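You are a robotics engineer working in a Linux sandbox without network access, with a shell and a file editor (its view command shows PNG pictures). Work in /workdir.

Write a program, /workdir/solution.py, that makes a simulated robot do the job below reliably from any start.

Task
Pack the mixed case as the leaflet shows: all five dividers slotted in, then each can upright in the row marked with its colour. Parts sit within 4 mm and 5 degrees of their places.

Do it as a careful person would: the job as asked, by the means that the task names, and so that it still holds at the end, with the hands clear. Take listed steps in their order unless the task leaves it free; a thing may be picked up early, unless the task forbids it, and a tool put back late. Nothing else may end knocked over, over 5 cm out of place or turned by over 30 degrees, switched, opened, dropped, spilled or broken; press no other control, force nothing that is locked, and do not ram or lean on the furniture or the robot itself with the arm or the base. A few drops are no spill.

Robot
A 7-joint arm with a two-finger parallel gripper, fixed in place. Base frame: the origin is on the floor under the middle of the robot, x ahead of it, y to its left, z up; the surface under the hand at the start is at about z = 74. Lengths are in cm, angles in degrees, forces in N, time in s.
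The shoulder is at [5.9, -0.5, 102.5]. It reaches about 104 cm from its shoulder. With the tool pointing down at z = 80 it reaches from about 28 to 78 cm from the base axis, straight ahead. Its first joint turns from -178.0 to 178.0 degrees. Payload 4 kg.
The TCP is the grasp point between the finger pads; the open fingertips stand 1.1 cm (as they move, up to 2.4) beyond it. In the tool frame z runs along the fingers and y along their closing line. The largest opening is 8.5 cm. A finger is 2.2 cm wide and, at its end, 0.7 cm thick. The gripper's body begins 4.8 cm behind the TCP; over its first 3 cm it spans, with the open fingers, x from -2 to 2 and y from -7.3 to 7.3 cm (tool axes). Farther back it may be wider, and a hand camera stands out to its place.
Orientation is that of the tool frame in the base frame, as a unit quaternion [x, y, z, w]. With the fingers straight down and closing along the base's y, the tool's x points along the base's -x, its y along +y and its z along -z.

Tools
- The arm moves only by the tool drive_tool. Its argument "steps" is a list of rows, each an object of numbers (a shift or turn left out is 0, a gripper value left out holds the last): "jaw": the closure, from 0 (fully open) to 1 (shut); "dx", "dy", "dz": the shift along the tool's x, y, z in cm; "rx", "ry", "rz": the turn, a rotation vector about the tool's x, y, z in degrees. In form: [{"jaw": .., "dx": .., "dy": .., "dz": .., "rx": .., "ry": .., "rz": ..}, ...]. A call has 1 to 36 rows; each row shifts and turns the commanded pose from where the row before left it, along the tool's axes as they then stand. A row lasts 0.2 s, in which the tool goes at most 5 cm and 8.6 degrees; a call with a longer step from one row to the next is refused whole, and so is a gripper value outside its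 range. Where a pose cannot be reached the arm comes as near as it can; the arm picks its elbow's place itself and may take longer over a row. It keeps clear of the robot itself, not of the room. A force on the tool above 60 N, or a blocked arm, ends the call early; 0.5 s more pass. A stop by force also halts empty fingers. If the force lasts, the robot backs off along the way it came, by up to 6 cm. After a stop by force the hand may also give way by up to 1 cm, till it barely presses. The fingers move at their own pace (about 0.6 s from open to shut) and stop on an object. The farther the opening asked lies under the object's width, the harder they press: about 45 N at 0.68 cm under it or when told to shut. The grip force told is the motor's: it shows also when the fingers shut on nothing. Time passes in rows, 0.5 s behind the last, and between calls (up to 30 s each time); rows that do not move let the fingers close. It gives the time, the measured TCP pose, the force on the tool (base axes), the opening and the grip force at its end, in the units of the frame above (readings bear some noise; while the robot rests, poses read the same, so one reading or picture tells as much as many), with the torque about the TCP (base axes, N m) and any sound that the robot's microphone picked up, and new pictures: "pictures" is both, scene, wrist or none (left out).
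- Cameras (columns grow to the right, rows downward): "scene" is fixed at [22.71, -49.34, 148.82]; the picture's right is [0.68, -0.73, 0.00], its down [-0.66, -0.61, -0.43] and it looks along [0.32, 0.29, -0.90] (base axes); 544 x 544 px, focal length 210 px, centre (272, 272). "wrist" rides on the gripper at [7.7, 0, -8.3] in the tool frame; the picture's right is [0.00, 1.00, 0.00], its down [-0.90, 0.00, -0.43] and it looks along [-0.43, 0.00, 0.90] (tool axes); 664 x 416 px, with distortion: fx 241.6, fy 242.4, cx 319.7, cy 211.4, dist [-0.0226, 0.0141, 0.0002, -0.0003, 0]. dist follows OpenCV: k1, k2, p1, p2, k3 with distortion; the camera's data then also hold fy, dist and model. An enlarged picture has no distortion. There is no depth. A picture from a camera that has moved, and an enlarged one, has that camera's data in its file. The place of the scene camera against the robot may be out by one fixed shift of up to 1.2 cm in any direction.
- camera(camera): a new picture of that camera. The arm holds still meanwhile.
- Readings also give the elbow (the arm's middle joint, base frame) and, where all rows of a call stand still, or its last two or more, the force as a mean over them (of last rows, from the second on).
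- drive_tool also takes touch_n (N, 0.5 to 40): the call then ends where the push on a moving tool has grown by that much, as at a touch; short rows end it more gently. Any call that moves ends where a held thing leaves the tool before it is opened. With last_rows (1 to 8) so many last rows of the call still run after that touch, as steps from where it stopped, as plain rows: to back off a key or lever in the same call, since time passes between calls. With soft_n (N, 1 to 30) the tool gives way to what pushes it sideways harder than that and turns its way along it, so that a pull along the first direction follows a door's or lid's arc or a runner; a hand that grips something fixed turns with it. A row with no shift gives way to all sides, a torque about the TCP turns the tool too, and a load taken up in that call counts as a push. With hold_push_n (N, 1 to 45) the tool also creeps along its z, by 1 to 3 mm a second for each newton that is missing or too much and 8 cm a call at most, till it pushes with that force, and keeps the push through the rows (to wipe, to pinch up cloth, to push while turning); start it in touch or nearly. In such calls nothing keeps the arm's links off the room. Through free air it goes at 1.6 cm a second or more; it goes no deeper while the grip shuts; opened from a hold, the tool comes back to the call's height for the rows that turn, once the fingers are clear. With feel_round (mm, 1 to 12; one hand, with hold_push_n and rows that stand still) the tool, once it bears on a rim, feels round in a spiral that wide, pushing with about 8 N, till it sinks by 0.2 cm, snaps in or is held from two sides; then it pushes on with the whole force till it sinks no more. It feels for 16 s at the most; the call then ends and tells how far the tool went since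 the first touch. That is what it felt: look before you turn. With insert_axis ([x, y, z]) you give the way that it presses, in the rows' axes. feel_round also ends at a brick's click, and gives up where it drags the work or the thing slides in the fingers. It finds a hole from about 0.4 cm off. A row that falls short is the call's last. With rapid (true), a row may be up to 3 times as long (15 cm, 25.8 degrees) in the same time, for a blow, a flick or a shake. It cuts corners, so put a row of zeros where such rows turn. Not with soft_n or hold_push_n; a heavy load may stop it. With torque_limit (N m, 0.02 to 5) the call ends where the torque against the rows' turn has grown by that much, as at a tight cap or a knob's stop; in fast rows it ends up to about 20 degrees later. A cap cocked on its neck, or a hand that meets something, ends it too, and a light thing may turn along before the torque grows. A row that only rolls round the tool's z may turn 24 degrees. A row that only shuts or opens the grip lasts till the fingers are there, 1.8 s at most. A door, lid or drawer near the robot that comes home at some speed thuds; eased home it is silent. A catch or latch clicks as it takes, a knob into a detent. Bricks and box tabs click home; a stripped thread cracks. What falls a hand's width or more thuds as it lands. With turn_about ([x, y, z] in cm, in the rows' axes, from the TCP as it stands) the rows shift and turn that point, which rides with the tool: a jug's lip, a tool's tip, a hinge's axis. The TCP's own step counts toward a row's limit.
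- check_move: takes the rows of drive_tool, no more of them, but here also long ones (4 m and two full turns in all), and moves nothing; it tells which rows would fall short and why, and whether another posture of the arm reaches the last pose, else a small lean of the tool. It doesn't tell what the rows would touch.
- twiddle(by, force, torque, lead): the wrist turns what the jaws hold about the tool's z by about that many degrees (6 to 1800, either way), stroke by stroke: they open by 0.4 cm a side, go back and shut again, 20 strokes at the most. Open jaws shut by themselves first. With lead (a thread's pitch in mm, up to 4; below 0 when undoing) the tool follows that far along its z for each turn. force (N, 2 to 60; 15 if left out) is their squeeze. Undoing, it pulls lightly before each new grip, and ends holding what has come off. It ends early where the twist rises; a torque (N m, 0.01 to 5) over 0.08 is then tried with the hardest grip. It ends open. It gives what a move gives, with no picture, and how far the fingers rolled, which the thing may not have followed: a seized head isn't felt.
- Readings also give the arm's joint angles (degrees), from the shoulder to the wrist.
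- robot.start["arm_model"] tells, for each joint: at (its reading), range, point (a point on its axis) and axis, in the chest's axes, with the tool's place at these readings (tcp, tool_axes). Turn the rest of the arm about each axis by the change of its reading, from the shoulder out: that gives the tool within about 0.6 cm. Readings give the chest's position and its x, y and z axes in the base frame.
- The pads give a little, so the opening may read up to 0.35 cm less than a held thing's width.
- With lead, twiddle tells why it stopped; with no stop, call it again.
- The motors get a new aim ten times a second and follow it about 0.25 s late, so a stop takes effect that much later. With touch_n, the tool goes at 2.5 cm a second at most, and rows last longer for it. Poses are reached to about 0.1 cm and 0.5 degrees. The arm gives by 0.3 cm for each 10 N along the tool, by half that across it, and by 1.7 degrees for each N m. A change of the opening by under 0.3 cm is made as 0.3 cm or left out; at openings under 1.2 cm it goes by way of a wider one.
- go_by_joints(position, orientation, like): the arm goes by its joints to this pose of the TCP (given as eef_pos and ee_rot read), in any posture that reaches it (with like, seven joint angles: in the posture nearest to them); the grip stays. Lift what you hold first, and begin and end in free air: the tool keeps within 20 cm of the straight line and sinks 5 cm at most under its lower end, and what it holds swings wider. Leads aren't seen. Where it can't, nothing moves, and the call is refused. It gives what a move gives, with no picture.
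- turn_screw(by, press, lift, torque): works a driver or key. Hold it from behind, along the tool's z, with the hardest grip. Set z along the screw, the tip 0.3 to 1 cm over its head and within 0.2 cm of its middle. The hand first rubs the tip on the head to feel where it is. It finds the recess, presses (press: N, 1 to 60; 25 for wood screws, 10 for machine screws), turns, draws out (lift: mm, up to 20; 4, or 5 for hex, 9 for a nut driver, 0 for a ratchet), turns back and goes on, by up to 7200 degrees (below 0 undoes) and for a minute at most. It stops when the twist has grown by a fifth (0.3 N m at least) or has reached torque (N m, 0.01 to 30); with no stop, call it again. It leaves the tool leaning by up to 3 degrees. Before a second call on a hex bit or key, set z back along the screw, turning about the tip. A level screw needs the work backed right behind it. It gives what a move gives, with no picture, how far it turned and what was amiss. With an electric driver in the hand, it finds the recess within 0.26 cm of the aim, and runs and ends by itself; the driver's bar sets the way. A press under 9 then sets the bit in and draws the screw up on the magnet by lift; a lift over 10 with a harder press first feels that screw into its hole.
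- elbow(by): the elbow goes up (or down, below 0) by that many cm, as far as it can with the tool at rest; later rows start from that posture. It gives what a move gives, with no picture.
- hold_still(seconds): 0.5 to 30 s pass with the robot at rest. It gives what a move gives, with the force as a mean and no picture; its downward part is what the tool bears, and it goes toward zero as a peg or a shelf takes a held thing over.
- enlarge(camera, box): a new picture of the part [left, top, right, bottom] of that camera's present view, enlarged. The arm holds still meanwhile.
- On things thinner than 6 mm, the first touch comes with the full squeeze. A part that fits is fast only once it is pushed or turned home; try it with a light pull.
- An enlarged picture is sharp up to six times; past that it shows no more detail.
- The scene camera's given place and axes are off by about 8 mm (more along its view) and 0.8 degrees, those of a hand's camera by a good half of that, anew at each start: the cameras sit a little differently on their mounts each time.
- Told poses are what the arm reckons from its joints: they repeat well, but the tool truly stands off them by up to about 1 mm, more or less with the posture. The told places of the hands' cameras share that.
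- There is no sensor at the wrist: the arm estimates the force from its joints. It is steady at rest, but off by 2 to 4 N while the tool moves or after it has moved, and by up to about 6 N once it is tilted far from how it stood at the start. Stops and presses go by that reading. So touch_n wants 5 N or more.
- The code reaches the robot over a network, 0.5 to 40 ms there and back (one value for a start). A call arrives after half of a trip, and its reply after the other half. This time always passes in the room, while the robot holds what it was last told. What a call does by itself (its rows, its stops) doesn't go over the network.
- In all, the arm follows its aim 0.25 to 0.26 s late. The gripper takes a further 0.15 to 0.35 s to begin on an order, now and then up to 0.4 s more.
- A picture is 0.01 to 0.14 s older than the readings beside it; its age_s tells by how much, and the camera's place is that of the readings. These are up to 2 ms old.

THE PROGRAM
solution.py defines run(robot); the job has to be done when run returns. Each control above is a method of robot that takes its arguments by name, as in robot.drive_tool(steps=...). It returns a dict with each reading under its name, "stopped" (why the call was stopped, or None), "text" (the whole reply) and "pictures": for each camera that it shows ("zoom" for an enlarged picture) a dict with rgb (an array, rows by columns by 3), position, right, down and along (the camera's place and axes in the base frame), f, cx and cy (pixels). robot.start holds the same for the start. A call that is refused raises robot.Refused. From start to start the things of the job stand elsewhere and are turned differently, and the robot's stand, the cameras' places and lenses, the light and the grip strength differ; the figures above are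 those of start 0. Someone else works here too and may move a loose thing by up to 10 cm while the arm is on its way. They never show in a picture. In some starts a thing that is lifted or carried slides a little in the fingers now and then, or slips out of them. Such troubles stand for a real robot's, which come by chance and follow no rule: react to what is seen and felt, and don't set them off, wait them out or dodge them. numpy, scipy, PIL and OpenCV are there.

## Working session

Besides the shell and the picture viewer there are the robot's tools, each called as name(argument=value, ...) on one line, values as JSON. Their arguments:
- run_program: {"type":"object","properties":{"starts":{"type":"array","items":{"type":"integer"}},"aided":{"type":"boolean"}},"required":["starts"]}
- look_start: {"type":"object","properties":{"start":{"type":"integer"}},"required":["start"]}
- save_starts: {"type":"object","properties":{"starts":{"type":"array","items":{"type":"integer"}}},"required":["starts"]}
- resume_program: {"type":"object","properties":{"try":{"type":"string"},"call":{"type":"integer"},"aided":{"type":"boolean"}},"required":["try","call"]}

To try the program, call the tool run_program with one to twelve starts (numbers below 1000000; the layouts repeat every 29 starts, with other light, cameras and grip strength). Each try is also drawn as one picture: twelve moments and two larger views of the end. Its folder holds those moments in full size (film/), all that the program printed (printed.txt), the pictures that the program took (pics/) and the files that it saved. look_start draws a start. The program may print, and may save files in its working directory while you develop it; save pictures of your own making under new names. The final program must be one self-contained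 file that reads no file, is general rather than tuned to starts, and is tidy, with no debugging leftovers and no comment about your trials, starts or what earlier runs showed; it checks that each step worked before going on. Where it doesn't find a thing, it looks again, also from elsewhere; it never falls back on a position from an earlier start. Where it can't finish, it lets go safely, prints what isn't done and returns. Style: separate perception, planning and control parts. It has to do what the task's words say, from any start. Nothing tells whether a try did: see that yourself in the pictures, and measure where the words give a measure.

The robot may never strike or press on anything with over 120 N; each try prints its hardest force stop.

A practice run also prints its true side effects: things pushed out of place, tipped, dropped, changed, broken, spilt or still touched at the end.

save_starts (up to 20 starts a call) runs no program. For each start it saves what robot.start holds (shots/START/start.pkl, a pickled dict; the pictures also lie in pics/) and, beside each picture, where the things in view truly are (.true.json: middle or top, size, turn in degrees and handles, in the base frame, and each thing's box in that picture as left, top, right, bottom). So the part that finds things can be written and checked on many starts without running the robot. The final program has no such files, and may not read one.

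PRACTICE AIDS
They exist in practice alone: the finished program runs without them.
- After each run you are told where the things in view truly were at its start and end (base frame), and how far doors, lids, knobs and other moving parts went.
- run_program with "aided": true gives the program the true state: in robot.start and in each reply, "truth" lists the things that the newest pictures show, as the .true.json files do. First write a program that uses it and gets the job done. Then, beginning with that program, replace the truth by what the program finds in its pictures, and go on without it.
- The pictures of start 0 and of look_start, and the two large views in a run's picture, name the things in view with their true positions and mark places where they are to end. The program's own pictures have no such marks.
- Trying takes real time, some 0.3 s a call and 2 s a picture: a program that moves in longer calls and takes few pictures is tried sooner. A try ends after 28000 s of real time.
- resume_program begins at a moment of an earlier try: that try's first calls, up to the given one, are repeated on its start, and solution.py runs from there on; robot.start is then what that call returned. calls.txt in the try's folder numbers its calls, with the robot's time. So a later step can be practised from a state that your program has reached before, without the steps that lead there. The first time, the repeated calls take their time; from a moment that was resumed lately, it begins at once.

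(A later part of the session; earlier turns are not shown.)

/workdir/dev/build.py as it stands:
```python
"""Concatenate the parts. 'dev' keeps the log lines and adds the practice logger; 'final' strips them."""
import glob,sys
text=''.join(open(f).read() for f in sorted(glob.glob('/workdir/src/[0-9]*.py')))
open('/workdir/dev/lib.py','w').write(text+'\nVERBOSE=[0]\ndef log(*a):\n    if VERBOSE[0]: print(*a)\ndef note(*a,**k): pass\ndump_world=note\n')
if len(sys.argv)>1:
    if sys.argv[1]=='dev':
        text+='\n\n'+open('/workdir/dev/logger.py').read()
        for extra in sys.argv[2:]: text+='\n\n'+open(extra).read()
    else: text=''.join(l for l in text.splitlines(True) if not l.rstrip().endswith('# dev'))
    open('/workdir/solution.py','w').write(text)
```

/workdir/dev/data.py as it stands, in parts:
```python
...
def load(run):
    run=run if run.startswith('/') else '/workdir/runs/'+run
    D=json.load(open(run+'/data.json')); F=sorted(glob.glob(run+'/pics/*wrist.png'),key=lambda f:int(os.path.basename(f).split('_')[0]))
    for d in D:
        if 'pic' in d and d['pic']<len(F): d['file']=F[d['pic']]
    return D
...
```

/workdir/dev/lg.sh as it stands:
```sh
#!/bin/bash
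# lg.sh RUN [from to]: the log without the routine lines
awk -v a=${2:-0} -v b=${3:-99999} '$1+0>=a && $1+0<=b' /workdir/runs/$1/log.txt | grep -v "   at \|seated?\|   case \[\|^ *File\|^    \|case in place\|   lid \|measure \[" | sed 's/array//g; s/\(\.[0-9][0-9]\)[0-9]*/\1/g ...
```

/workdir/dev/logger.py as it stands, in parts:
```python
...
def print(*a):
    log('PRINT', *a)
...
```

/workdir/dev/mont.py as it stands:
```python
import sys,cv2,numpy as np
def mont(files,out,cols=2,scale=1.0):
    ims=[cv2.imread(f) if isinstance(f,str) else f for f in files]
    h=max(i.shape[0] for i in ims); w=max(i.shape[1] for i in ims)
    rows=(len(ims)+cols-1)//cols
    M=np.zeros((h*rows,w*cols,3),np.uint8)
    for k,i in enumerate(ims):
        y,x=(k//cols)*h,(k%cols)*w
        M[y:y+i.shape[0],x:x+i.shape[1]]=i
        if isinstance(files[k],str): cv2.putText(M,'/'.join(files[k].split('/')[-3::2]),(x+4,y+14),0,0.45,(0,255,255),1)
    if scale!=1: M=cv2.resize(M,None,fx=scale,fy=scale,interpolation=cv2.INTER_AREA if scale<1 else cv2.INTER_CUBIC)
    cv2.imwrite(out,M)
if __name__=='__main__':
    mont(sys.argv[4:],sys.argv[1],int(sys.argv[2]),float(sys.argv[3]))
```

run_program(starts=[58,59,60,61,62,63,64,65,66,67], aided=true)

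```text
start 58: the program ran to its end; ended at 279 s after 160 calls; force stops 0; side effects: none; picture: runs/022_start58/film.png
truly, at the start (base frame, cm): can case middle [45.8, -11.0, 77.9], turned -88.0 degrees; long divider middle [42.7, 12.1, 78.3], turned -2.0 degrees; long divider middle [42.6, 8.7, 78.3], turned -2.0 degrees; short divider middle [46.0, -31.6, 78.3], turned 4.0 degrees; short divider middle [46.3, -35.0, 78.3], turned 4.0 degrees; short divider middle [46.5, -38.4, 78.3], turned 4.0 degrees; pale ale can middle [42.1, 32.5, 81.8], turned -33.0 degrees; pale ale can middle [66.2, 19.3, 81.8], turned 133.0 degrees; pale ale can middle [55.0, 44.0, 81.8], turned 104.0 degrees; lager can middle [32.7, 20.7, 81.8], turned -129.0 degrees; lager can middle [53.8, 23.2, 81.8], turned -99.0 degrees; lager can middle [64.1, 1.2, 81.8], turned -39.0 degrees; red ale can middle [38.7, -49.2, 81.8], turned -92.0 degrees; red ale can middle [51.4, -47.4, 81.8], turned 177.0 degrees; red ale can middle [72.2, -50.4, 81.8], turned -111.0 degrees; stout can middle [36.1, -63.7, 81.8], turned -2.0 degrees
truly, at the end (base frame, cm): can case middle [45.7, -11.2, 77.9], turned -88.0 degrees; long divider middle [42.5, 6.6, 79.4], turned 6.0 degrees; long divider middle [49.4, -11.1, 77.9], turned -88.0 degrees; short divider middle [46.0, -31.6, 78.3], turned 4.0 degrees; short divider middle [46.3, -35.0, 78.3], turned 4.0 degrees; short divider middle [46.5, -38.4, 78.3], turned 4.0 degrees; pale ale can middle [42.1, 32.5, 81.8], turned -33.0 degrees; pale ale can middle [66.2, 19.3, 81.8], turned 133.0 degrees; pale ale can middle [55.0, 44.0, 81.8], turned 104.0 degrees; lager can middle [32.7, 20.7, 81.8], turned -129.0 degrees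; lager can middle [53.8, 23.2, 81.8], turned -99.0 degrees; lager can middle [64.1, 1.2, 81.8], turned -39.0 degrees; red ale can middle [38.7, -49.2, 81.8], turned -92.0 degrees; red ale can middle [51.4, -47.4, 81.8], turned 177.0 degrees; red ale can middle [72.2, -50.4, 81.8], turned -111.0 degrees; stout can middle [36.1, -63.7, 81.8], turned -2.0 degrees

start 59: the program ran to its end; ended at 560 s after 270 calls; force stops 0; side effects: none; picture: runs/022_start59/film.png
truly, at the start (base frame, cm): can case middle [50.1, -6.1, 77.9], turned -172.0 degrees; long divider middle [49.7, 16.2, 78.3], turned -14.0 degrees; long divider middle [48.9, 12.9, 78.3], turned -14.0 degrees; short divider middle [45.5, -22.5, 78.3], turned -1.0 degrees; short divider middle [45.4, -25.9, 78.3], turned -1.0 degrees; short divider middle [45.4, -29.3, 78.3], turned -1.0 degrees; pale ale can middle [34.2, 40.8, 81.8], turned -102.0 degrees; pale ale can middle [44.2, 42.7, 81.8], turned 125.0 degrees; pale ale can middle [58.4, 43.7, 81.8], turned 39.0 degrees; lager can middle [34.9, 30.3, 81.8], turned -117.0 degrees; lager can middle [50.3, 31.5, 81.8], turned -84.0 degrees; lager can middle [71.6, 25.6, 81.8], turned 155.0 degrees; red ale can middle [32.5, -45.0, 81.8], turned 21.0 degrees; red ale can middle [45.8, -37.0, 81.8], turned -112.0 degrees; red ale can middle [67.4, -35.8, 81.8], turned 4.0 degrees; stout can middle [34.7, -56.2, 81.8], turned 164.0 degrees
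truly, at the end (base frame, cm): can case middle [49.9, -6.8, 77.9], turned -172.0 degrees; long divider middle [49.4, -3.3, 77.9], turned 8.0 degrees; long divider middle [50.4, -10.4, 77.9], turned -172.0 degrees; short divider middle [49.9, -6.8, 77.9], turned -82.0 degrees; short divider middle [42.8, -7.8, 77.9], turned -82.0 degrees; short divider middle [57.1, -5.8, 77.9], turned -82.0 degrees; pale ale can middle [34.2, 40.8, 81.8], turned -102.0 degrees; pale ale can middle [44.2, 42.7, 81.8], turned 125.0 degrees; pale ale can middle [58.4, 43.7, 81.8], turned 39.0 degrees; lager can middle [34.9, 30.3, 81.8], turned -117.0 degrees; lager can middle [50.3, 31.5, 81.8], turned -84.0 degrees; lager can middle [71.6, 25.6, 81.8], turned 155.0 degrees; red ale can middle [32.5, -45.0, 81.8], turned 21.0 degrees; red ale can middle [45.8, -37.0, 81.8], turned -112.0 degrees; red ale can middle [67.4, -35.8, 81.8], turned 4.0 degrees; stout can middle [34.7, -56.2, 81.8], turned 164.0 degrees

start 60: the program ran to its end; ended at 738 s after 376 calls; force stops 0; side effects: none; picture: runs/022_start60/film.png
truly, at the start (base frame, cm): can case middle [47.4, -12.0, 77.9], turned -91.0 degrees; long divider middle [57.0, 13.1, 78.3], turned 5.0 degrees; long divider middle [57.3, 9.7, 78.3], turned 5.0 degrees; short divider middle [45.2, -33.1, 78.3], turned -1.0 degrees; short divider middle [45.1, -36.5, 78.3], turned -1.0 degrees; short divider middle [45.1, -39.9, 78.3], turned -1.0 degrees; pale ale can middle [50.9, 35.6, 81.8], turned -105.0 degrees; pale ale can middle [38.0, 35.6, 81.8], turned 60.0 degrees; pale ale can middle [69.8, 24.2, 81.8], turned -95.0 degrees; lager can middle [38.8, 23.6, 81.8], turned -39.0 degrees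; lager can middle [58.8, 21.3, 81.8], turned -113.0 degrees; lager can middle [65.5, -12.3, 81.8], turned 155.0 degrees; red ale can middle [39.0, -49.0, 81.8], turned -70.0 degrees; red ale can middle [49.1, -47.4, 81.8], turned -108.0 degrees; red ale can middle [70.0, -24.2, 81.8], turned 151.0 degrees; stout can middle [38.6, -62.8, 81.8], turned 161.0 degrees
truly, at the end (base frame, cm): can case middle [47.3, -12.3, 77.9], turned -91.0 degrees; long divider middle [43.7, -12.2, 77.9], turned 89.0 degrees; long divider middle [50.9, -12.4, 77.9], turned 89.0 degrees; short divider middle [47.3, -12.3, 77.9], turned -1.0 degrees; short divider middle [47.2, -19.5, 77.9], turned -1.0 degrees; short divider middle [47.5, -5.1, 77.9], turned -1.0 degrees; pale ale can middle [50.9, 35.6, 81.8], turned -105.0 degrees; pale ale can middle [38.0, 35.6, 81.8], turned 60.0 degrees; pale ale can middle [69.8, 24.2, 81.8], turned -95.0 degrees; lager can middle [38.8, 23.6, 81.8], turned -39.0 degrees; lager can middle [58.8, 21.3, 81.8], turned -113.0 degrees; lager can middle [65.5, -12.3, 81.8], turned 155.0 degrees; red ale can middle [39.0, -49.0, 81.8], turned -70.0 degrees; red ale can middle [49.1, -47.4, 81.8], turned -108.0 degrees; red ale can middle [70.0, -24.2, 81.8], turned 151.0 degrees; stout can middle [38.6, -62.8, 81.8], turned 161.0 degrees

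start 61: the program ran to its end; ended at 460 s after 241 calls; force stops 0; side effects: none; picture: runs/022_start61/film.png
truly, at the start (base frame, cm): can case middle [42.2, -7.2, 77.9], turned 4.0 degrees; long divider middle [49.8, 14.6, 78.3], turned 0.0 degrees; long divider middle [49.8, 11.2, 78.3], turned 0.0 degrees; short divider middle [42.0, -27.6, 78.3], turned 1.0 degrees; short divider middle [42.0, -31.0, 78.3], turned 1.0 degrees; short divider middle [42.1, -34.4, 78.3], turned 1.0 degrees; pale ale can middle [26.9, 42.9, 81.8], turned 57.0 degrees; pale ale can middle [44.1, 42.9, 81.8], turned 2.0 degrees; pale ale can middle [57.7, 35.3, 81.8], turned -43.0 degrees; lager can middle [28.4, 33.0, 81.8], turned -85.0 degrees; lager can middle [45.8, 29.0, 81.8], turned -4.0 degrees; lager can middle [57.4, 24.0, 81.8], turned 32.0 degrees; red ale can middle [27.7, -43.8, 81.8], turned -68.0 degrees; red ale can middle [42.0, -44.3, 81.8], turned -133.0 degrees; red ale can middle [60.0, -32.1, 81.8], turned 43.0 degrees; stout can middle [32.9, -54.3, 81.8], turned 172.0 degrees
truly, at the end (base frame, cm): can case middle [42.2, -7.3, 77.9], turned 4.0 degrees; long divider middle [41.9, -3.8, 77.9], turned 4.0 degrees; long divider middle [42.5, -10.9, 77.9], turned 4.0 degrees; short divider middle [41.2, -22.0, 74.1], turned 4.0 degrees; short divider middle [42.0, -31.1, 78.3], turned 1.0 degrees; short divider middle [42.1, -34.5, 78.3], turned 1.0 degrees; pale ale can middle [26.9, 42.9, 81.8], turned 57.0 degrees; pale ale can middle [44.1, 42.9, 81.8], turned 2.0 degrees; pale ale can middle [57.7, 35.3, 81.8], turned -43.0 degrees; lager can middle [28.4, 33.0, 81.8], turned -85.0 degrees; lager can middle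 [45.8, 29.0, 81.8], turned -4.0 degrees; lager can middle [57.4, 24.0, 81.8], turned 32.0 degrees; red ale can middle [27.7, -43.8, 81.8], turned -68.0 degrees; red ale can middle [42.0, -44.3, 81.8], turned -133.0 degrees; red ale can middle [60.0, -32.1, 81.8], turned 43.0 degrees; stout can middle [32.9, -54.3, 81.8], turned 172.0 degrees

start 62: the program ran to its end; ended at 473 s after 229 calls; force stops 0; side effects: none; picture: runs/022_start62/film.png
truly, at the start (base frame, cm): can case middle [44.0, 2.6, 77.9], turned -95.0 degrees; long divider middle [44.5, 29.8, 78.3], turned 5.0 degrees; long divider middle [44.8, 26.5, 78.3], turned 5.0 degrees; short divider middle [45.5, -17.4, 78.3], turned 0.0 degrees; short divider middle [45.5, -20.8, 78.3], turned 0.0 degrees; short divider middle [45.5, -24.2, 78.3], turned 0.0 degrees; pale ale can middle [34.1, 51.9, 81.8], turned -123.0 degrees; pale ale can middle [46.3, 49.5, 81.8], turned -19.0 degrees; pale ale can middle [76.2, 41.7, 81.8], turned 16.0 degrees; lager can middle [30.6, 37.2, 81.8], turned 149.0 degrees; lager can middle [44.8, 39.3, 81.8], turned 97.0 degrees; lager can middle [65.2, 29.9, 81.8], turned 75.0 degrees; red ale can middle [33.7, -31.9, 81.8], turned -159.0 degrees; red ale can middle [63.9, -10.3, 81.8], turned 109.0 degrees; red ale can middle [66.9, -26.0, 81.8], turned -28.0 degrees; stout can middle [34.2, -43.3, 81.8], turned -74.0 degrees
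truly, at the end (base frame, cm): can case middle [44.1, 2.5, 77.9], turned -95.0 degrees; long divider middle [43.7, 20.8, 74.1], turned -5.0 degrees; long divider middle [47.7, 2.2, 77.9], turned 85.0 degrees; short divider middle [45.5, -17.4, 78.3], turned 0.0 degrees; short divider middle [45.5, -20.8, 78.3], turned 0.0 degrees; short divider middle [45.5, -24.2, 78.3], turned 0.0 degrees; pale ale can middle [34.1, 51.9, 81.8], turned -123.0 degrees; pale ale can middle [46.3, 49.5, 81.8], turned -19.0 degrees; pale ale can middle [76.2, 41.7, 81.8], turned 16.0 degrees; lager can middle [30.6, 37.2, 81.8], turned 149.0 degrees; lager can middle [44.8, 39.3, 81.8], turned 97.0 degrees; lager can middle [65.2, 29.9, 81.8], turned 75.0 degrees; red ale can middle [33.7, -31.9, 81.8], turned -159.0 degrees; red ale can middle [63.9, -10.3, 81.8], turned 109.0 degrees; red ale can middle [66.9, -26.0, 81.8], turned -28.0 degrees; stout can middle [34.2, -43.3, 81.8], turned -74.0 degrees

start 63: the program ran to its end; ended at 250 s after 134 calls; force stops 0; side effects: none; picture: runs/022_start63/film.png
truly, at the start (base frame, cm): can case middle [57.2, 2.7, 77.9], turned -176.0 degrees; long divider middle [54.7, 22.0, 78.3], turned -1.0 degrees; long divider middle [54.6, 18.6, 78.3], turned -1.0 degrees; short divider middle [53.2, -15.3, 78.3], turned 1.0 degrees; short divider middle [53.2, -18.7, 78.3], turned 1.0 degrees; short divider middle [53.3, -22.1, 78.3], turned 1.0 degrees; pale ale can middle [39.5, 46.1, 81.8], turned -112.0 degrees; pale ale can middle [51.5, 40.7, 81.8], turned 110.0 degrees; pale ale can middle [65.8, 42.2, 81.8], turned -164.0 degrees; lager can middle [39.5, 31.7, 81.8], turned 8.0 degrees; lager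 can middle [50.6, 30.4, 81.8], turned -120.0 degrees; lager can middle [64.9, 30.7, 81.8], turned 158.0 degrees; red ale can middle [35.5, -35.0, 81.8], turned 163.0 degrees; red ale can middle [45.1, -36.3, 81.8], turned -3.0 degrees; red ale can middle [70.0, -18.4, 81.8], turned 69.0 degrees; stout can middle [37.6, -45.3, 81.8], turned 77.0 degrees
truly, at the end (base frame, cm): can case middle [57.2, 2.7, 77.9], turned -176.0 degrees; long divider middle [55.4, 17.2, 76.9], turned 4.0 degrees; long divider middle [57.4, -0.9, 77.9], turned 4.0 degrees; short divider middle [53.2, -15.3, 78.3], turned 1.0 degrees; short divider middle [53.2, -18.7, 78.3], turned 1.0 degrees; short divider middle [53.3, -22.1, 78.3], turned 1.0 degrees; pale ale can middle [39.5, 46.1, 81.8], turned -112.0 degrees; pale ale can middle [51.5, 40.7, 81.8], turned 110.0 degrees; pale ale can middle [65.8, 42.2, 81.8], turned -164.0 degrees; lager can middle [39.5, 31.7, 81.8], turned 8.0 degrees; lager can middle [50.6, 30.4, 81.8], turned -120.0 degrees; lager can middle [64.9, 30.7, 81.8], turned 158.0 degrees; red ale can middle [35.5, -35.0, 81.8], turned 163.0 degrees; red ale can middle [45.1, -36.3, 81.8], turned -3.0 degrees; red ale can middle [70.0, -18.4, 81.8], turned 69.0 degrees; stout can middle [37.6, -45.3, 81.8], turned 77.0 degrees

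start 64: the program ran to its end; ended at 1375 s after 702 calls; force stops 0; side effects: mc holder tipped; picture: runs/022_start64/film.png
truly, at the start (base frame, cm): can case middle [41.8, -2.3, 77.9], turned -92.0 degrees; long divider middle [46.2, 20.9, 78.3], turned 1.0 degrees; long divider middle [46.3, 17.5, 78.3], turned 1.0 degrees; short divider middle [49.8, -25.0, 78.3], turned -2.0 degrees; short divider middle [49.7, -28.4, 78.3], turned -2.0 degrees; short divider middle [49.6, -31.8, 78.3], turned -2.0 degrees; pale ale can middle [35.2, 52.3, 81.8], turned 58.0 degrees; pale ale can middle [36.6, 40.5, 81.8], turned 89.0 degrees; pale ale can middle [58.9, 41.3, 81.8], turned 43.0 degrees; lager can middle [38.2, 29.5, 81.8], turned -107.0 degrees; lager can middle [54.1, 31.2, 81.8], turned -83.0 degrees; lager can middle [62.4, 4.3, 81.8], turned 94.0 degrees; red ale can middle [37.3, -43.1, 81.8], turned -80.0 degrees; red ale can middle [60.1, -47.4, 81.8], turned 70.0 degrees; red ale can middle [68.1, -29.9, 81.8], turned -151.0 degrees; stout can middle [37.4, -57.0, 81.8], turned 12.0 degrees
truly, at the end (base frame, cm): can case middle [41.9, -14.7, 77.9], turned -79.0 degrees; long divider middle [9.2, 16.3, 4.7], turned -33.0 degrees; long divider middle [45.4, -14.1, 77.9], turned 101.0 degrees; short divider middle [51.0, -29.5, 78.3], turned 11.0 degrees; short divider middle [51.7, -32.8, 78.3], turned 11.0 degrees; short divider middle [52.3, -36.2, 78.3], turned 11.0 degrees; pale ale can middle [35.2, 52.3, 81.8], turned 58.0 degrees; pale ale can middle [36.6, 40.5, 81.8], turned 89.0 degrees; pale ale can middle [58.9, 41.3, 81.8], turned 43.0 degrees; lager can middle [38.2, 29.5, 81.8], turned -107.0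 degrees; lager can middle [54.1, 31.2, 81.8], turned -83.0 degrees; lager can middle [62.4, 4.3, 81.8], turned 94.0 degrees; red ale can middle [37.3, -43.1, 81.8], turned -80.0 degrees; red ale can middle [60.1, -47.4, 81.8], turned 70.0 degrees; red ale can middle [68.1, -29.9, 81.8], turned -151.0 degrees; stout can middle [37.4, -57.0, 81.8], turned 12.0 degrees

start 65: the program ran to its end; ended at 746 s after 366 calls; force stops 0; side effects: none; picture: runs/022_start65/film.png
truly, at the start (base frame, cm): can case middle [40.3, -3.1, 77.9], turned -88.0 degrees; long divider middle [44.7, 22.2, 78.3], turned -11.0 degrees; long divider middle [44.0, 18.9, 78.3], turned -11.0 degrees; short divider middle [45.5, -22.4, 78.3], turned 0.0 degrees; short divider middle [45.5, -25.8, 78.3], turned 0.0 degrees; short divider middle [45.5, -29.2, 78.3], turned 0.0 degrees; pale ale can middle [34.9, 46.2, 81.8], turned 67.0 degrees; pale ale can middle [45.7, 40.0, 81.8], turned 109.0 degrees; pale ale can middle [58.1, 46.4, 81.8], turned -148.0 degrees; lager can middle [33.4, 34.6, 81.8], turned -125.0 degrees; lager can middle [67.6, 28.8, 81.8], turned 116.0 degrees; lager can middle [60.2, 2.5, 81.8], turned -148.0 degrees; red ale can middle [31.3, -38.0, 81.8], turned 94.0 degrees; red ale can middle [48.5, -37.5, 81.8], turned -118.0 degrees; red ale can middle [75.8, -39.0, 81.8], turned -121.0 degrees; stout can middle [31.8, -56.6, 81.8], turned -137.0 degrees
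truly, at the end (base frame, cm): can case middle [40.5, -2.7, 77.9], turned -88.0 degrees; long divider middle [36.9, -2.7, 77.9], turned -89.0 degrees; long divider middle [44.1, -2.6, 77.9], turned 91.0 degrees; short divider middle [40.6, -2.6, 77.9], turned 1.0 degrees; short divider middle [44.0, -21.6, 76.9], turned 3.0 degrees; short divider middle [40.7, -9.8, 77.9], turned 1.0 degrees; pale ale can middle [34.9, 46.2, 81.8], turned 67.0 degrees; pale ale can middle [45.7, 40.0, 81.8], turned 109.0 degrees; pale ale can middle [58.1, 46.4, 81.8], turned -148.0 degrees; lager can middle [33.4, 34.6, 81.8], turned -125.0 degrees; lager can middle [67.6, 28.8, 81.8], turned 116.0 degrees; lager can middle [60.2, 2.5, 81.8], turned -148.0 degrees; red ale can middle [31.3, -38.0, 81.8], turned 94.0 degrees; red ale can middle [48.5, -37.5, 81.8], turned -118.0 degrees; red ale can middle [75.8, -39.0, 81.8], turned -121.0 degrees; stout can middle [31.8, -56.6, 81.8], turned -137.0 degrees

start 66: the program ran to its end; ended at 744 s after 372 calls; force stops 0; side effects: none; picture: runs/022_start66/film.png
truly, at the start (base frame, cm): can case middle [48.4, -2.1, 77.9], turned -83.0 degrees; long divider middle [50.5, 21.9, 78.3], turned 0.0 degrees; long divider middle [50.5, 18.5, 78.3], turned 0.0 degrees; short divider middle [51.0, -23.8, 78.3], turned -11.0 degrees; short divider middle [50.4, -27.1, 78.3], turned -11.0 degrees; short divider middle [49.8, -30.4, 78.3], turned -11.0 degrees; pale ale can middle [39.7, 40.2, 81.8], turned 77.0 degrees; pale ale can middle [50.0, 40.5, 81.8], turned -45.0 degrees; pale ale can middle [62.0, 36.4, 81.8], turned -155.0 degrees; lager can middle [50.4, 53.5, 81.8], turned -120.0 degrees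; lager can middle [41.3, 29.6, 81.8], turned -101.0 degrees; lager can middle [67.7, 5.0, 81.8], turned 4.0 degrees; red ale can middle [39.7, -39.7, 81.8], turned -74.0 degrees; red ale can middle [51.5, -42.1, 81.8], turned -120.0 degrees; red ale can middle [66.2, -35.4, 81.8], turned -174.0 degrees; stout can middle [38.6, -59.1, 81.8], turned -174.0 degrees
truly, at the end (base frame, cm): can case middle [48.1, -2.5, 77.9], turned -83.0 degrees; long divider middle [44.5, -3.0, 77.9], turned -83.0 degrees; long divider middle [51.6, -2.1, 77.9], turned -83.0 degrees; short divider middle [48.1, -2.6, 77.9], turned 7.0 degrees; short divider middle [49.0, -9.7, 77.9], turned 7.0 degrees; short divider middle [47.2, 4.6, 77.9], turned 7.0 degrees; pale ale can middle [39.7, 40.2, 81.8], turned 77.0 degrees; pale ale can middle [50.0, 40.5, 81.8], turned -45.0 degrees; pale ale can middle [62.0, 36.4, 81.8], turned -155.0 degrees; lager can middle [50.4, 53.5, 81.8], turned -120.0 degrees; lager can middle [41.3, 29.6, 81.8], turned -101.0 degrees; lager can middle [67.7, 5.0, 81.8], turned 4.0 degrees; red ale can middle [39.7, -39.7, 81.8], turned -74.0 degrees; red ale can middle [51.5, -42.1, 81.8], turned -120.0 degrees; red ale can middle [66.2, -35.4, 81.8], turned -174.0 degrees; stout can middle [38.6, -59.1, 81.8], turned -174.0 degrees

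start 67: the program ran to its end; ended at 715 s after 350 calls; force stops 0; side effects: none; picture: runs/022_start67/film.png
truly, at the start (base frame, cm): can case middle [50.6, -7.0, 77.9], turned -94.0 degrees; long divider middle [46.8, 16.7, 78.3], turned 1.0 degrees; long divider middle [46.9, 13.3, 78.3], turned 1.0 degrees; short divider middle [49.7, -29.5, 78.3], turned -15.0 degrees; short divider middle [48.8, -32.8, 78.3], turned -15.0 degrees; short divider middle [47.9, -36.1, 78.3], turned -15.0 degrees; pale ale can middle [40.5, 47.1, 81.8], turned 109.0 degrees; pale ale can middle [61.6, 39.8, 81.8], turned -62.0 degrees; pale ale can middle [49.6, 36.5, 81.8], turned 103.0 degrees; lager can middle [40.1, 27.1, 81.8], turned 12.0 degrees; lager can middle [52.7, 25.1, 81.8], turned -98.0 degrees; lager can middle [71.6, 19.4, 81.8], turned -169.0 degrees; red ale can middle [37.9, -47.1, 81.8], turned 162.0 degrees; red ale can middle [69.0, -27.5, 81.8], turned 58.0 degrees; red ale can middle [73.1, -44.7, 81.8], turned -57.0 degrees; stout can middle [34.7, -59.2, 81.8], turned -174.0 degrees
truly, at the end (base frame, cm): can case middle [50.6, -7.3, 77.9], turned -94.0 degrees; long divider middle [47.0, -7.1, 77.9], turned 86.0 degrees; long divider middle [54.2, -7.6, 77.9], turned 86.0 degrees; short divider middle [50.7, -7.4, 77.9], turned -4.0 degrees; short divider middle [50.1, -14.5, 77.9], turned -4.0 degrees; short divider middle [51.1, -0.2, 77.9], turned -4.0 degrees; pale ale can middle [40.5, 47.1, 81.8], turned 109.0 degrees; pale ale can middle [61.6, 39.8, 81.8], turned -62.0 degrees; pale ale can middle [49.6, 36.5, 81.8], turned 103.0 degrees; lager can middle [40.1, 27.1, 81.8], turned 12.0 degrees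; lager can middle [52.7, 25.1, 81.8], turned -98.0 degrees; lager can middle [71.6, 19.4, 81.8], turned -169.0 degrees; red ale can middle [37.9, -47.1, 81.8], turned 162.0 degrees; red ale can middle [69.0, -27.5, 81.8], turned 58.0 degrees; red ale can middle [73.1, -44.7, 81.8], turned -57.0 degrees; stout can middle [34.7, -59.2, 81.8], turned -174.0 degrees
```

```bash
cd /workdir/dev; for s in 58 61 62 63 65; do echo "== $s"; W=190 ./lg.sh 022_start$s | grep -v "SEAT\|FILL\| grip [0-9]\|PROBE\| ends \|SOUND\|MODE" | tail -n 13; done
```

```text
== 58
 55 pick long divider [42.71 12.01 78.3 ] grip [0. 0. 2.94] 0.3 2.0 False 0.0 tool (([ 0., -0., 0.]), -2.23) -> [ 42.05 -11.44 77.9 ] [0. 0. 1.] (([ 0., -0., 0.]), -87.98)
 61 DROP long divider row 1 of 21 [42.55, 6.15, 91.63]
 62 PRINT Looking again: the long divider slipped out of the fingers.
 89 survey [ 45.66 -11.32] 92.04 [ 0.28 -0.09 -0.39 0.25 0.26 -0.39] [ 81.91 -17.02 86.86] [1, 0, 0, 0, 0] strays [] missing []
 93 PRINT Looking again: no part that is left can be moved.
119 survey [ 45.66 -11.32] 92.04 [ 0.28 -0.09 -0.39 0.25 0.26 -0.39] [ 81.91 -17.02 86.86] [1, 0, 0, 0, 0] strays [] missing []
123 PRINT Looking again: the long divider is not where it was seen.
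149 search long divider [(np.float64(0.47), ([42.47, 6.53, 79.35])), (np.float64(0.12), ([38.76, 12.66, 89.06])), (np.float64(0.07), ([42.06, 18.04, 79.76])), (np.float64(0.03), ([61.27, 19.
157 examine long divider 0.65 [42.48 6.55 79.39] yaw 6 tilt 44 4
157 survey [ 45.66 -11.32] 92.04 [ 0.28 -0.09 -0.39 0.25 0.26 -0.39] [ 81.91 -17.02 86.86] [1, 0, 0, 0, 0] strays [('long divider', ([42.48, 6.55, 79.39]))] missing []
157 RIGHT long divider [42.48 6.55 79.39]
158 PRINT Not packed: short divider, short divider, short divider, orange can, orange can, orange can, blue can, blue can, blue can, red can, red can, red can, black can, black can, black ca
158 END 279.2 cpu 41 pics 64
== 61
150 DROP short divider row 4 of 16 [41.98, -19.35, 91.73]
151 PRINT Looking again: the short divider slipped out of the fingers.
178 search short divider [(np.float64(0.26), ([ 41.11, -22.07, 74.09])), (np.float64(0.03), ([27.7 , 45.81, 90.46])), (np.float64(0.02), ([40.46, 45.86, 85.78])), (np.float64(0.01), ([ 27.47
186 examine short divider 0.55 [ 41.12 -21.98 74.14] yaw -176 tilt 90 4
186 survey [42.11 -7.37] 3.99 [ 0.19 0.22 0.92 0.15 0.27 -0.2 ] [ 76.88 -12.28 86.86] [1, 1, 0, 0, 0] strays [('short divider', ([ 41.12, -21.98, 74.14]))] missing []
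186 RIGHT short divider [ 41.12 -21.98 74.14]
194 PRINT Looking again: no part that is left can be moved.
220 search short divider [(np.float64(0.26), ([ 41.15, -22.12, 74.08])), (np.float64(0.03), ([24.04, 41.88, 88.55])), (np.float64(0.02), ([40.4 , 45.74, 87.43])), (np.float64(0.02), ([ 32.13
228 examine short divider 0.56 [ 41.16 -21.92 74.14] yaw -176 tilt 90 4
228 survey [42.15 -7.4 ] 4.01 [ 0.19 0.22 0.92 0.15 0.27 -0.2 ] [ 76.88 -12.28 86.86] [1, 1, 0, 0, 0] strays [('short divider', ([ 41.16, -21.92, 74.14]))] missing []
228 RIGHT short divider [ 41.16 -21.92 74.14]
237 PRINT Not packed: short divider, short divider, short divider, orange can, orange can, orange can, blue can, blue can, blue can, red can, red can, red can, black can, black can, black ca
237 END 460.1 cpu 66 pics 85
== 62
154 DROP long divider row 0 of 21 [41.92, 21.3, 88.09]
155 PRINT Looking again: the long divider slipped out of the fingers.
182 search long divider [(np.float64(0.34), ([43.87, 20.75, 74.05])), (np.float64(0.02), ([37.02, 37.4 , 86.9 ])), (np.float64(0.01), ([72.73, 44.2 , 90.65])), (np.float64(0.01), ([ 69.33, -
190 examine long divider 0.65 [43.89 20.77 74.05] yaw -5 tilt 90 4
190 survey [44.15 2.46] 85.15 [-0.44 0.09 0.04 0.19 0.09 0.3 ] [79.92 8.76 86.86] [1, 0, 0, 0, 0] strays [('long divider', ([43.89, 20.77, 74.05]))] missing []
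190 RIGHT long divider [43.89 20.77 74.05]
190 PRINT Looking again: no part that is left can be moved.
216 search long divider [(np.float64(0.34), ([43.84, 20.78, 74.04])), (np.float64(0.02), ([42.5 , 41.67, 92.48])), (np.float64(0.01), ([31.17, 50.98, 88.83])), (np.float64(0.01), ([72.66, 41
224 examine long divider 0.64 [43.86 20.83 74.06] yaw -5 tilt 90 4
224 survey [44.17 2.46] 85.18 [-0.44 0.09 0.04 0.19 0.09 0.3 ] [79.92 8.76 86.86] [1, 0, 0, 0, 0] strays [('long divider', ([43.86, 20.83, 74.06]))] missing []
224 RIGHT long divider [43.86 20.83 74.06]
225 PRINT Not packed: short divider, short divider, short divider, orange can, orange can, orange can, blue can, blue can, blue can, red can, red can, red can, black can, black can, black ca
225 END 473.4 cpu 70 pics 78
== 63
 61 DROP long divider row 0 of 9 [56.13, 16.67, 88.21]
 62 PRINT Looking again: the long divider slipped out of the fingers.
 89 search long divider [(np.float64(0.29), ([55.63, 17.37, 76.71])), (np.float64(0.13), ([52.02, 21. , 85.61])), (np.float64(0.07), ([61.79, 28.62, 82.73])), (np.float64(0.03), ([34.43, 48.
 97 examine long divider 0.59 [55.5 17.39 76.72] yaw 4 tilt 90 4
 97 survey [57.21 2.66] 4.35 [-0.04 -0.73 0.44 -0.41 0.34 0.07] [86.38 -4.72 86.86] [1, 0, 0, 0, 0] strays [('long divider', ([55.5 , 17.39, 76.72]))] missing []
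 97 RIGHT long divider [55.5 17.39 76.72]
 97 PRINT Looking again: no part that is left can be moved.
123 search long divider [(np.float64(0.29), ([55.6 , 17.29, 76.75])), (np.float64(0.1), ([59.19, 24.33, 86.16])), (np.float64(0.03), ([33.55, 58.03, 83.23])), (np.float64(0.02), ([46.39, 30.
131 examine long divider 0.59 [55.41 17.43 76.79] yaw 4 tilt 90 4
131 survey [57.21 2.68] 4.33 [-0.04 -0.73 0.44 -0.41 0.34 0.07] [86.38 -4.72 86.86] [1, 0, 0, 0, 0] strays [('long divider', ([55.41, 17.43, 76.79]))] missing []
131 RIGHT long divider [55.41 17.43 76.79]
132 PRINT Not packed: short divider, short divider, short divider, orange can, orange can, orange can, blue can, blue can, blue can, red can, red can, red can, black can, black can, black ca
132 END 249.8 cpu 44 pics 52
== 65
293 search short divider [(np.float64(0.33), ([ 44.24, -21.49, 76.88])), (np.float64(0.14), ([43.06, 20.83, 77.37])), (np.float64(0.1), ([42.76, 26.82, 78.95])), (np.float64(0.03), ([ 45.5 ,
301 examine short divider 0.55 [ 44.27 -21.47 76.9 ] yaw 4 tilt 90 4
301 survey [40.6 -2.57] 91.56 [ 0.28 -0.28 -0.1 -0.12 0.23 -0.64] [80.41 -5.02 86.86] [1, 1, 1, 0, 0] strays [('short divider', ([ 44.27, -21.47, 76.9 ]))] missing []
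301 RIGHT short divider [ 44.27 -21.47 76.9 ]
305 pick short divider [ 45.65 -28.97 78.3 ] grip [-7.2 0. 2.94] 0.3 2.0 False 2.16 tool (([ 0., -0., 0.]), 0.17) -> [40.79 -9.77 77.9 ] [0. 0. 1.] (([ 0., -0., 0.]), 1.55)
325 RIGHT short divider [ 44.27 -21.47 76.9 ]
325 PRINT Looking again: no part that is left can be moved.
351 search short divider [(np.float64(0.32), ([ 44.23, -21.42, 76.88])), (np.float64(0.14), ([43.16, 20.69, 77.09])), (np.float64(0.1), ([42.9 , 26.25, 79.12])), (np.float64(0.03), ([ 40.19,
359 examine short divider 0.54 [ 44.28 -21.41 76.89] yaw 4 tilt 90 4
359 survey [40.6 -2.56] 91.58 [ 0.28 -0.28 -0.1 -0.12 0.23 -0.64] [80.41 -5.02 86.86] [1, 1, 1, 1, 0] strays [('short divider', ([ 44.28, -21.41, 76.89]))] missing []
359 RIGHT short divider [ 44.28 -21.41 76.89]
360 PRINT Not packed: orange can, orange can, orange can, blue can, blue can, blue can, red can, red can, red can, black can, black can, black can, short divider.
360 END 746.2 cpu 93 pics 113
```

```bash
cd /workdir/dev; W=200 ./lg.sh 022_start64 | grep -v "FILL\| grip [0-9]\| ends \|MODE" | head -n 60
```

```text
 26 survey [41.9 -2.32] 87.81 [-0.22 -0.02 1.28 0.01 0.2 0.14] [82.92 7.5 86.86] [0, 0, 0, 0, 0] strays [] missing []
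 30 pick long divider [46.4 17.45 78.3 ] grip [0. 0. 2.94] 0.3 2.0 False 0.0 tool (([ 0., -0., 0.]), 1.07) -> [45.49 -2.46 77.9 ] [0. 0. 1.] (([ 0., -0., 0.]), 87.80)
 43 SEAT -0.01
 55 pick long divider [46.3 20.74 78.3 ] grip [0. 0. 2.94] 0.3 2.0 False 0.0 tool (([ 0., -0., 0.]), 1.24) -> [38.36 -2.31 77.9 ] [0. 0. 1.] (([ 0., -0., 0.]), 87.75)
 62 DROP long divider row 8 of 22 [38.35, 6.53, 91.81]
 63 PRINT Looking again: the long divider slipped out of the fingers.
 90 search long divider [(np.float64(0.67), ([38.94, 4.94, 81.95])), (np.float64(0.12), ([51.02, -4.56, 83.15])), (np.float64(0.03), ([35.24, 54.7 , 92.01])), (np.float64(0.02), ([49.49, 50.57, 83.79]
 98 examine long divider 0.79 [38.94 4.93 82.03] yaw 5 tilt 90 4
 98 survey [41.96 -2.45] 87.69 [-0.22 -0.02 1.28 0.01 0.2 0.14] [82.92 7.5 86.86] [1, 0, 0, 0, 0] strays [('long divider', ([38.94, 4.93, 82.03]))] missing []
 98 RIGHT long divider [38.94 4.93 82.03]
103 rack 1.0 [ 0. -0.01 0. ] -0.09
103 pick long divider [38.94 4.93 82.03] grip [-1.72 0.11 0. ] 7.0 8.5 False 1.27 tool (([-2.98, 34.87, 0. ]), 4.89) -> [46.35 20.73 88.95] [1. 0. 0.] (([54.99, 1.1 , -0. ]), 91.14)
111 PROBE 0 1.9 -0.05
112 PROBE 0.13 -0.14 0.15
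114 SEAT -0.07
117 RIGHT long divider [46.35 20.73 88.95]
126 examine long divider 0.27 [46.29 20.96 91.71] yaw -84 tilt 90 4
130 rack 1.0 [-0. -0.29 0. ] 0.11
130 pick long divider [46.29 20.96 91.71] grip [-12.67 0. 1.91] 0.3 3.0 False 0.0 tool (([ -1.25, -15.2 , 0. ]), 2.32) -> [46.35 20.44 78.3 ] [0. 0. 1.] (([ 2.3 , -104.97, 0. ]), 1.25)
138 SEAT -0.4
146 PRINT Looking again: the long divider is not where it was seen.
172 search long divider [(np.float64(0.21), ([48.76, 18.17, 76.85])), (np.float64(0.09), ([61.7 , 27.23, 82.29])), (np.float64(0.06), ([33.33, 29.72, 85.54])), (np.float64(0.03), ([35.15, 54.94, 91.81
180 examine long divider 0.33 [48.85 18.82 77.64] yaw 1 tilt 91 4
180 survey [41.96 -2.46] 87.7 [-0.22 -0.02 1.28 0.01 0.2 0.14] [82.92 7.5 86.86] [1, 0, 0, 0, 0] strays [('long divider', ([48.85, 18.82, 77.64]))] missing []
180 RIGHT long divider [48.85 18.82 77.64]
180 pick long divider [48.85 18.82 77.64] grip [9. 0.14 0. ] 7.0 8.5 False 2.35 tool (([ 1.38, 6.03, -0. ]), 1.09) -> [41.96 -2.46 81.95] [0. 1. 0.] (([ 0., -0., 0.]), -2.29)
188 SEAT 2.51
191 RIGHT long divider [41.96 -2.46 81.95]
200 examine long divider 0.32 [42.02 -2.5 83.76] yaw -2 tilt 90 4
204 rack 0.0 [0. 0. 0.] 0.0
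204 pick long divider [42.02 -2.5 83.76] grip [-1.72 -0.11 0. ] 7.0 8.5 False 1.27 tool (([ 1.47, 34.97, -0. ]), -2.41) -> [46.43 17.04 88.95] [1. 0. 0.] (([54.99, 1.21, -0. ]), 91.25)
208 PRINT Looking again: the long divider is not where it was seen.
234 search long divider [(np.float64(0.3), ([38.16, -3.05, 83.58])), (np.float64(0.03), ([35.72, 55.25, 88.85])), (np.float64(0.02), ([55.44, 36.78, 91.36])), (np.float64(0.02), ([53.71, 36.47, 99.49]
235 SOUND ['heard: thud']
242 examine long divider 0.29 [52.02 -3.98 84.37] yaw -5 tilt 84 4
242 survey [ 42.04 -14.81] 101.4 [-0.22 -0.02 1.28 0.01 0.2 0.14] [82.92 7.5 86.86] [1, 0, 0, 0, 0] strays [('long divider', ([52.02, -3.98, 84.37]))] missing []
242 RIGHT long divider [52.02 -3.98 84.37]
246 rack 0.0 [0. 0. 0.] 0.0
246 pick long divider [52.02 -3.98 84.37] grip [0. 0. 3.74] 0.3 8.1 False 1.44 tool (([-59.63, 2.99, 0. ]), -6.19) -> [46.35 20.44 78.3 ] [0. 0. 1.] (([ 0., -0., 0.]), 1.25)
253 PRINT Looking again: the long divider is not where it was seen.
280 search long divider [(np.float64(0.26), ([38.42, -2.34, 81.1 ])), (np.float64(0.02), ([56.61, 37.19, 90.9 ])), (np.float64(0.02), ([24.65, 48.28, 83.66])), (np.float64(0.01), ([ 38.1 , -50.9 , 79.
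288 examine long divider 0.27 [37.94 -2.81 84.03] yaw -14 tilt 94 4
288 survey [ 42.06 -14.8 ] 101.41 [-0.22 -0.02 1.28 0.01 0.2 0.14] [82.92 7.5 86.86] [1, 0, 0, 0, 0] strays [('long divider', ([37.94, -2.81, 84.03]))] missing []
288 RIGHT long divider [37.94 -2.81 84.03]
293 rack 0.0 [0. 0. 0.] 0.0
293 pick long divider [37.94 -2.81 84.03] grip [-1.72 0.11 0. ] 7.0 8.5 False 1.27 tool (([11.48, 31.6 , -0. ]), -12.35) -> [46.43 17.04 88.95] [1. 0. 0.] (([54.99, 1.21, -0. ]), 91.25)
299 PRINT Looking again: the long divider is not where it was seen.
325 search long divider [(np.float64(0.25), ([38.39, -2.37, 81.06])), (np.float64(0.02), ([56.15, 36.9 , 91.15])), (np.float64(0.02), ([27.39, 41.45, 80.99])), (np.float64(0.01), ([ 54.33, -62.96, 83.
333 examine long divider 0.3 [37.78 -3.18 83.93] yaw 166 tilt 101 4
333 survey [ 42.04 -14.81] 101.4 [-0.22 -0.02 1.28 0.01 0.2 0.14] [82.92 7.5 86.86] [1, 0, 0, 0, 0] strays [('long divider', ([37.78, -3.18, 83.93]))] missing []
333 RIGHT long divider [37.78 -3.18 83.93]
337 rack 0.0 [0. 0. 0.] 0.0
337 pick long divider [37.78 -3.18 83.93] grip [-3.7 -0.1 0. ] 7.0 8.5 False 1.54 tool (([18.77, 39.74, -0. ]), -9.00) -> [46.43 17.04 88.95] [-1. 0. 0.] (([44.99, 0.99, -0. ]), 91.25)
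345 PROBE 0 -0.61 0.01
347 SEAT -1.22
348 SOUND ['heard: thud']
350 RIGHT long divider [46.43 17.04 88.95]
360 examine long divider 0.17 [52.19 18.01 81.82] yaw -5 tilt 99 4
360 PRINT Looking again: the long divider is not where it was seen.
386 search long divider [(np.float64(0.09), ([51.23, 19.74, 79.66])), (np.float64(0.06), ([59.5 , 29.59, 79.46])), (np.float64(0.03), ([31.16, 51.08, 90.93])), (np.float64(0.01), ([ 64.45, -52.51, 80.
```

```bash
cd /workdir/dev; for s in 59 60 65 66 67; do echo "== $s"; W=170 ./lg.sh 022_start$s | grep "DROP\|PRINT\|examine\|SOUND\|pick.* \(7.0 8.5\|0.3 3.0\)" | head -n 16; done; python3 - <<'EOF'
from data import *
D=load('022_start64'); last=None
for d in D:
    if d.get('truth') and 95<d['n']<260:
        T=[(t['name'][:6],np.round(t['centre'],1).tolist(),round(t.get('tilt',0)),round(t.get('turn',t.get('yaw',0)))) for t in d['truth'] if 'long' in t['name'] or 'holder' in t['name'] or 'case' in t['name']]
        if T!=last: print(d['n'],T)
        last=T
print(D[3].keys(), [d['truth'][1] for d in D if d.get('truth') and len(d['truth'])>1][0])
EOF
```

```text
== 59
 37 DROP long divider row 2 of 11 [50.05, 4.51, 91.79]
 38 PRINT Looking again: the long divider slipped out of the fingers.
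 69 PRINT Looking again: the long divider is not where it was seen.
103 examine long divider 0.49 [50.25 10.19 77.1 ] yaw 172 tilt 30 4
131 examine long divider 0.27 [48.13 12.17 88.93] yaw -102 tilt 90 4
135 pick long divider [48.13 12.17 88.93] grip [-12.6 0. 2.48] 0.3 3.0 False 0.0 tool (([ -9.45, -28.69, 0. ]), -11.92) -> [48.95 12.53 78.3 ] [0. 0. 1.] (([13.92, 58.36,
== 60
 85 DROP short divider row 1 of 11 [45.78, -27.61, 91.75]
 86 PRINT Looking again: the short divider slipped out of the fingers.
123 DROP short divider row 6 of 10 [39.87, -14.43, 91.76]
124 PRINT Looking again: the short divider slipped out of the fingers.
159 examine short divider 0.44 [ 46.82 -19.39 82.86] yaw -1 tilt 14 4
188 DROP short divider row 3 of 13 [48.37, 4.05, 91.71]
189 PRINT Looking again: the short divider slipped out of the fingers.
224 examine short divider 0.53 [49.99 5.99 77.52] yaw -179 tilt 0 4
320 PRINT Looking again: no part that is left can be moved.
== 65
 37 DROP long divider row 9 of 15 [44.05, 2.61, 91.77]
 38 PRINT Looking again: the long divider slipped out of the fingers.
 73 examine long divider 0.91 [41.18 2.52 79.05] yaw -61 tilt 97 4
 77 pick long divider [41.18 2.52 79.05] grip [-1.9 0.1 0. ] 7.0 8.5 False 1.27 tool (([-22.28, -18.37, 0. ]), -65.41) -> [44.24 19.23 88.95] [-1. 0. 0.] (([44.11, -8.89,
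100 examine long divider 0.32 [44.38 19.27 89. ] yaw -102 tilt 90 4
104 pick long divider [44.38 19.27 89. ] grip [-12.67 0. 2.29] 0.3 3.0 False 0.0 tool (([ -8.65, -13.57, 0. ]), -10.98) -> [44.24 19.23 78.3 ] [0. 0. 1.] (([14.82, 73.52,
176 DROP short divider row 0 of 11 [41.86, -20.19, 90.66]
177 PRINT Looking again: the short divider slipped out of the fingers.
212 examine short divider 0.48 [ 43.29 -19.77 79.66] yaw 2 tilt 40 4
265 DROP short divider row 0 of 9 [42.41, -21.03, 88.42]
266 PRINT Looking again: the short divider slipped out of the fingers.
301 examine short divider 0.55 [ 44.27 -21.47 76.9 ] yaw 4 tilt 90 4
325 PRINT Looking again: no part that is left can be moved.
359 examine short divider 0.54 [ 44.28 -21.41 76.89] yaw 4 tilt 90 4
360 PRINT Not packed: orange can, orange can, orange can, blue can, blue can, blue can, red can, red can, red can, black can, black can, black can, short divider.
== 66
 37 DROP long divider row 0 of 20 [48.87, 15.38, 91.63]
 38 PRINT Looking again: the long divider slipped out of the fingers.
 73 examine long divider 0.49 [49.45 14.93 79.77] yaw 1 tilt 30 4
103 DROP long divider row 0 of 20 [49.9, 15.39, 91.46]
104 PRINT Looking again: the long divider slipped out of the fingers.
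139 examine long divider 0.61 [49.04 15.33 79.61] yaw 7 tilt 42 4
200 DROP long divider row 10 of 21 [46.13, 3.55, 92.01]
201 PRINT Looking again: the long divider slipped out of the fingers.
236 examine long divider 0.64 [46.39 4.44 85.2 ] yaw -23 tilt 0 4
== 67
 37 DROP long divider row 10 of 21 [54.42, -0.79, 91.77]
 38 PRINT Looking again: the long divider slipped out of the fingers.
 73 examine long divider 0.71 [53.33 0.05 82.23] yaw -152 tilt 20 4
126 DROP long divider row 1 of 20 [46.83, 10.41, 91.61]
127 PRINT Looking again: the long divider slipped out of the fingers.
162 examine long divider 0.62 [46.86 10.88 79.25] yaw 1 tilt 43 4
216 DROP short divider row 7 of 11 [50.27, -9.56, 91.93]
217 PRINT Looking again: the short divider slipped out of the fingers.
252 examine short divider 0.47 [ 50.27 -12.56 81.74] yaw 178 tilt 1 4
96 [('can ca', [41.8, -2.4, 77.9], 0, -92), ('long d', [38.9, 5.0, 81.9], 90, 5), ('long d', [45.4, -2.4, 77.9], 0, 88)]
120 [('can ca', [41.8, -2.4, 77.9], 0, -92), ('long d', [46.2, 20.9, 88.9], 90, 91), ('long d', [45.4, -2.4, 77.9], 0, 88)]
144 [('can ca', [41.8, -2.4, 77.9], 0, -92), ('long d', [42.5, 20.4, 78.1], 2, -178), ('long d', [45.4, -2.4, 77.9], 0, 88)]
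194 [('can ca', [41.9, -14.7, 77.9], 0, -79), ('long d', [32.8, -0.1, 83.9], 24, 173), ('long d', [45.4, -13.9, 77.9], 0, 101)]
212 [('can ca', [41.9, -14.7, 77.9], 0, -79), ('long d', [27.9, -1.2, 81.6], 35, 176), ('long d', [45.4, -13.9, 77.9], 0, 101)]
214 [('can ca', [41.9, -14.7, 77.9], 0, -79), ('long d', [28.0, -1.3, 81.5], 38, 175), ('long d', [45.4, -13.9, 77.9], 0, 101)]
216 [('can ca', [41.9, -14.7, 77.9], 0, -79), ('long d', [28.1, -1.5, 81.4], 42, 174), ('long d', [45.4, -13.9, 77.9], 0, 101)]
218 [('can ca', [41.9, -14.7, 77.9], 0, -79), ('long d', [28.2, -1.7, 81.2], 46, 173), ('long d', [45.4, -13.9, 77.9], 0, 101)]
220 [('can ca', [41.9, -14.7, 77.9], 0, -79), ('long d', [28.2, -1.8, 81.2], 48, 173), ('long d', [45.4, -13.9, 77.9], 0, 101)]
222 [('can ca', [41.9, -14.7, 77.9], 0, -79), ('long d', [28.2, -1.8, 81.1], 49, 173), ('long d', [45.4, -13.9, 77.9], 0, 101)]
224 [('can ca', [41.9, -14.7, 77.9], 0, -79), ('long d', [28.3, -1.9, 81.1], 50, 172), ('long d', [45.4, -13.9, 77.9], 0, 101)]
226 [('can ca', [41.9, -14.7, 77.9], 0, -79), ('long d', [28.4, -1.7, 81.0], 52, 171), ('long d', [45.4, -13.9, 77.9], 0, 101)]
228 [('can ca', [41.9, -14.7, 77.9], 0, -79), ('long d', [28.5, -1.7, 80.9], 53, 171), ('long d', [45.4, -13.9, 77.9], 0, 101)]
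230 [('can ca', [41.9, -14.7, 77.9], 0, -79), ('long d', [28.6, -1.6, 80.9], 53, 170), ('long d', [45.4, -13.9, 77.9], 0, 101)]
232 [('can ca', [41.9, -14.7, 77.9], 0, -79), ('long d', [28.3, -0.5, 79.5], 60, 171), ('long d', [45.4, -13.9, 77.9], 0, 101)]
234 [('can ca', [41.9, -14.7, 77.9], 0, -79), ('long d', [23.2, 3.2, 70.5], 72, -145), ('long d', [45.4, -13.9, 77.9], 0, 101)]
236 [('can ca', [41.9, -14.7, 77.9], 0, -79), ('long d', [9.2, 16.3, 4.7], 90, -33), ('long d', [45.4, -13.9, 77.9], 0, 101)]
258 [('can ca', [41.9, -14.7, 77.9], 0, -79), ('long d', [9.2, 16.3, 4.7], 90, -33), ('long d', [45.4, -14.0, 77.9], 0, 101)]
dict_keys(['n', 'call', 'by', 'stopped', 't', 'eef_pos', 'ee_rot', 'width', 'force', 'ft_torque', 'gripper_force', 'joint angles']) {'name': 'long divider', 'centre': [46.2, 20.9, 78.3], 'size': [28.3, 0.3, 7.0], 'yaw': 1.0, 'tilt': 0, 'foot_top_z': [74.8, 81.8]}
```

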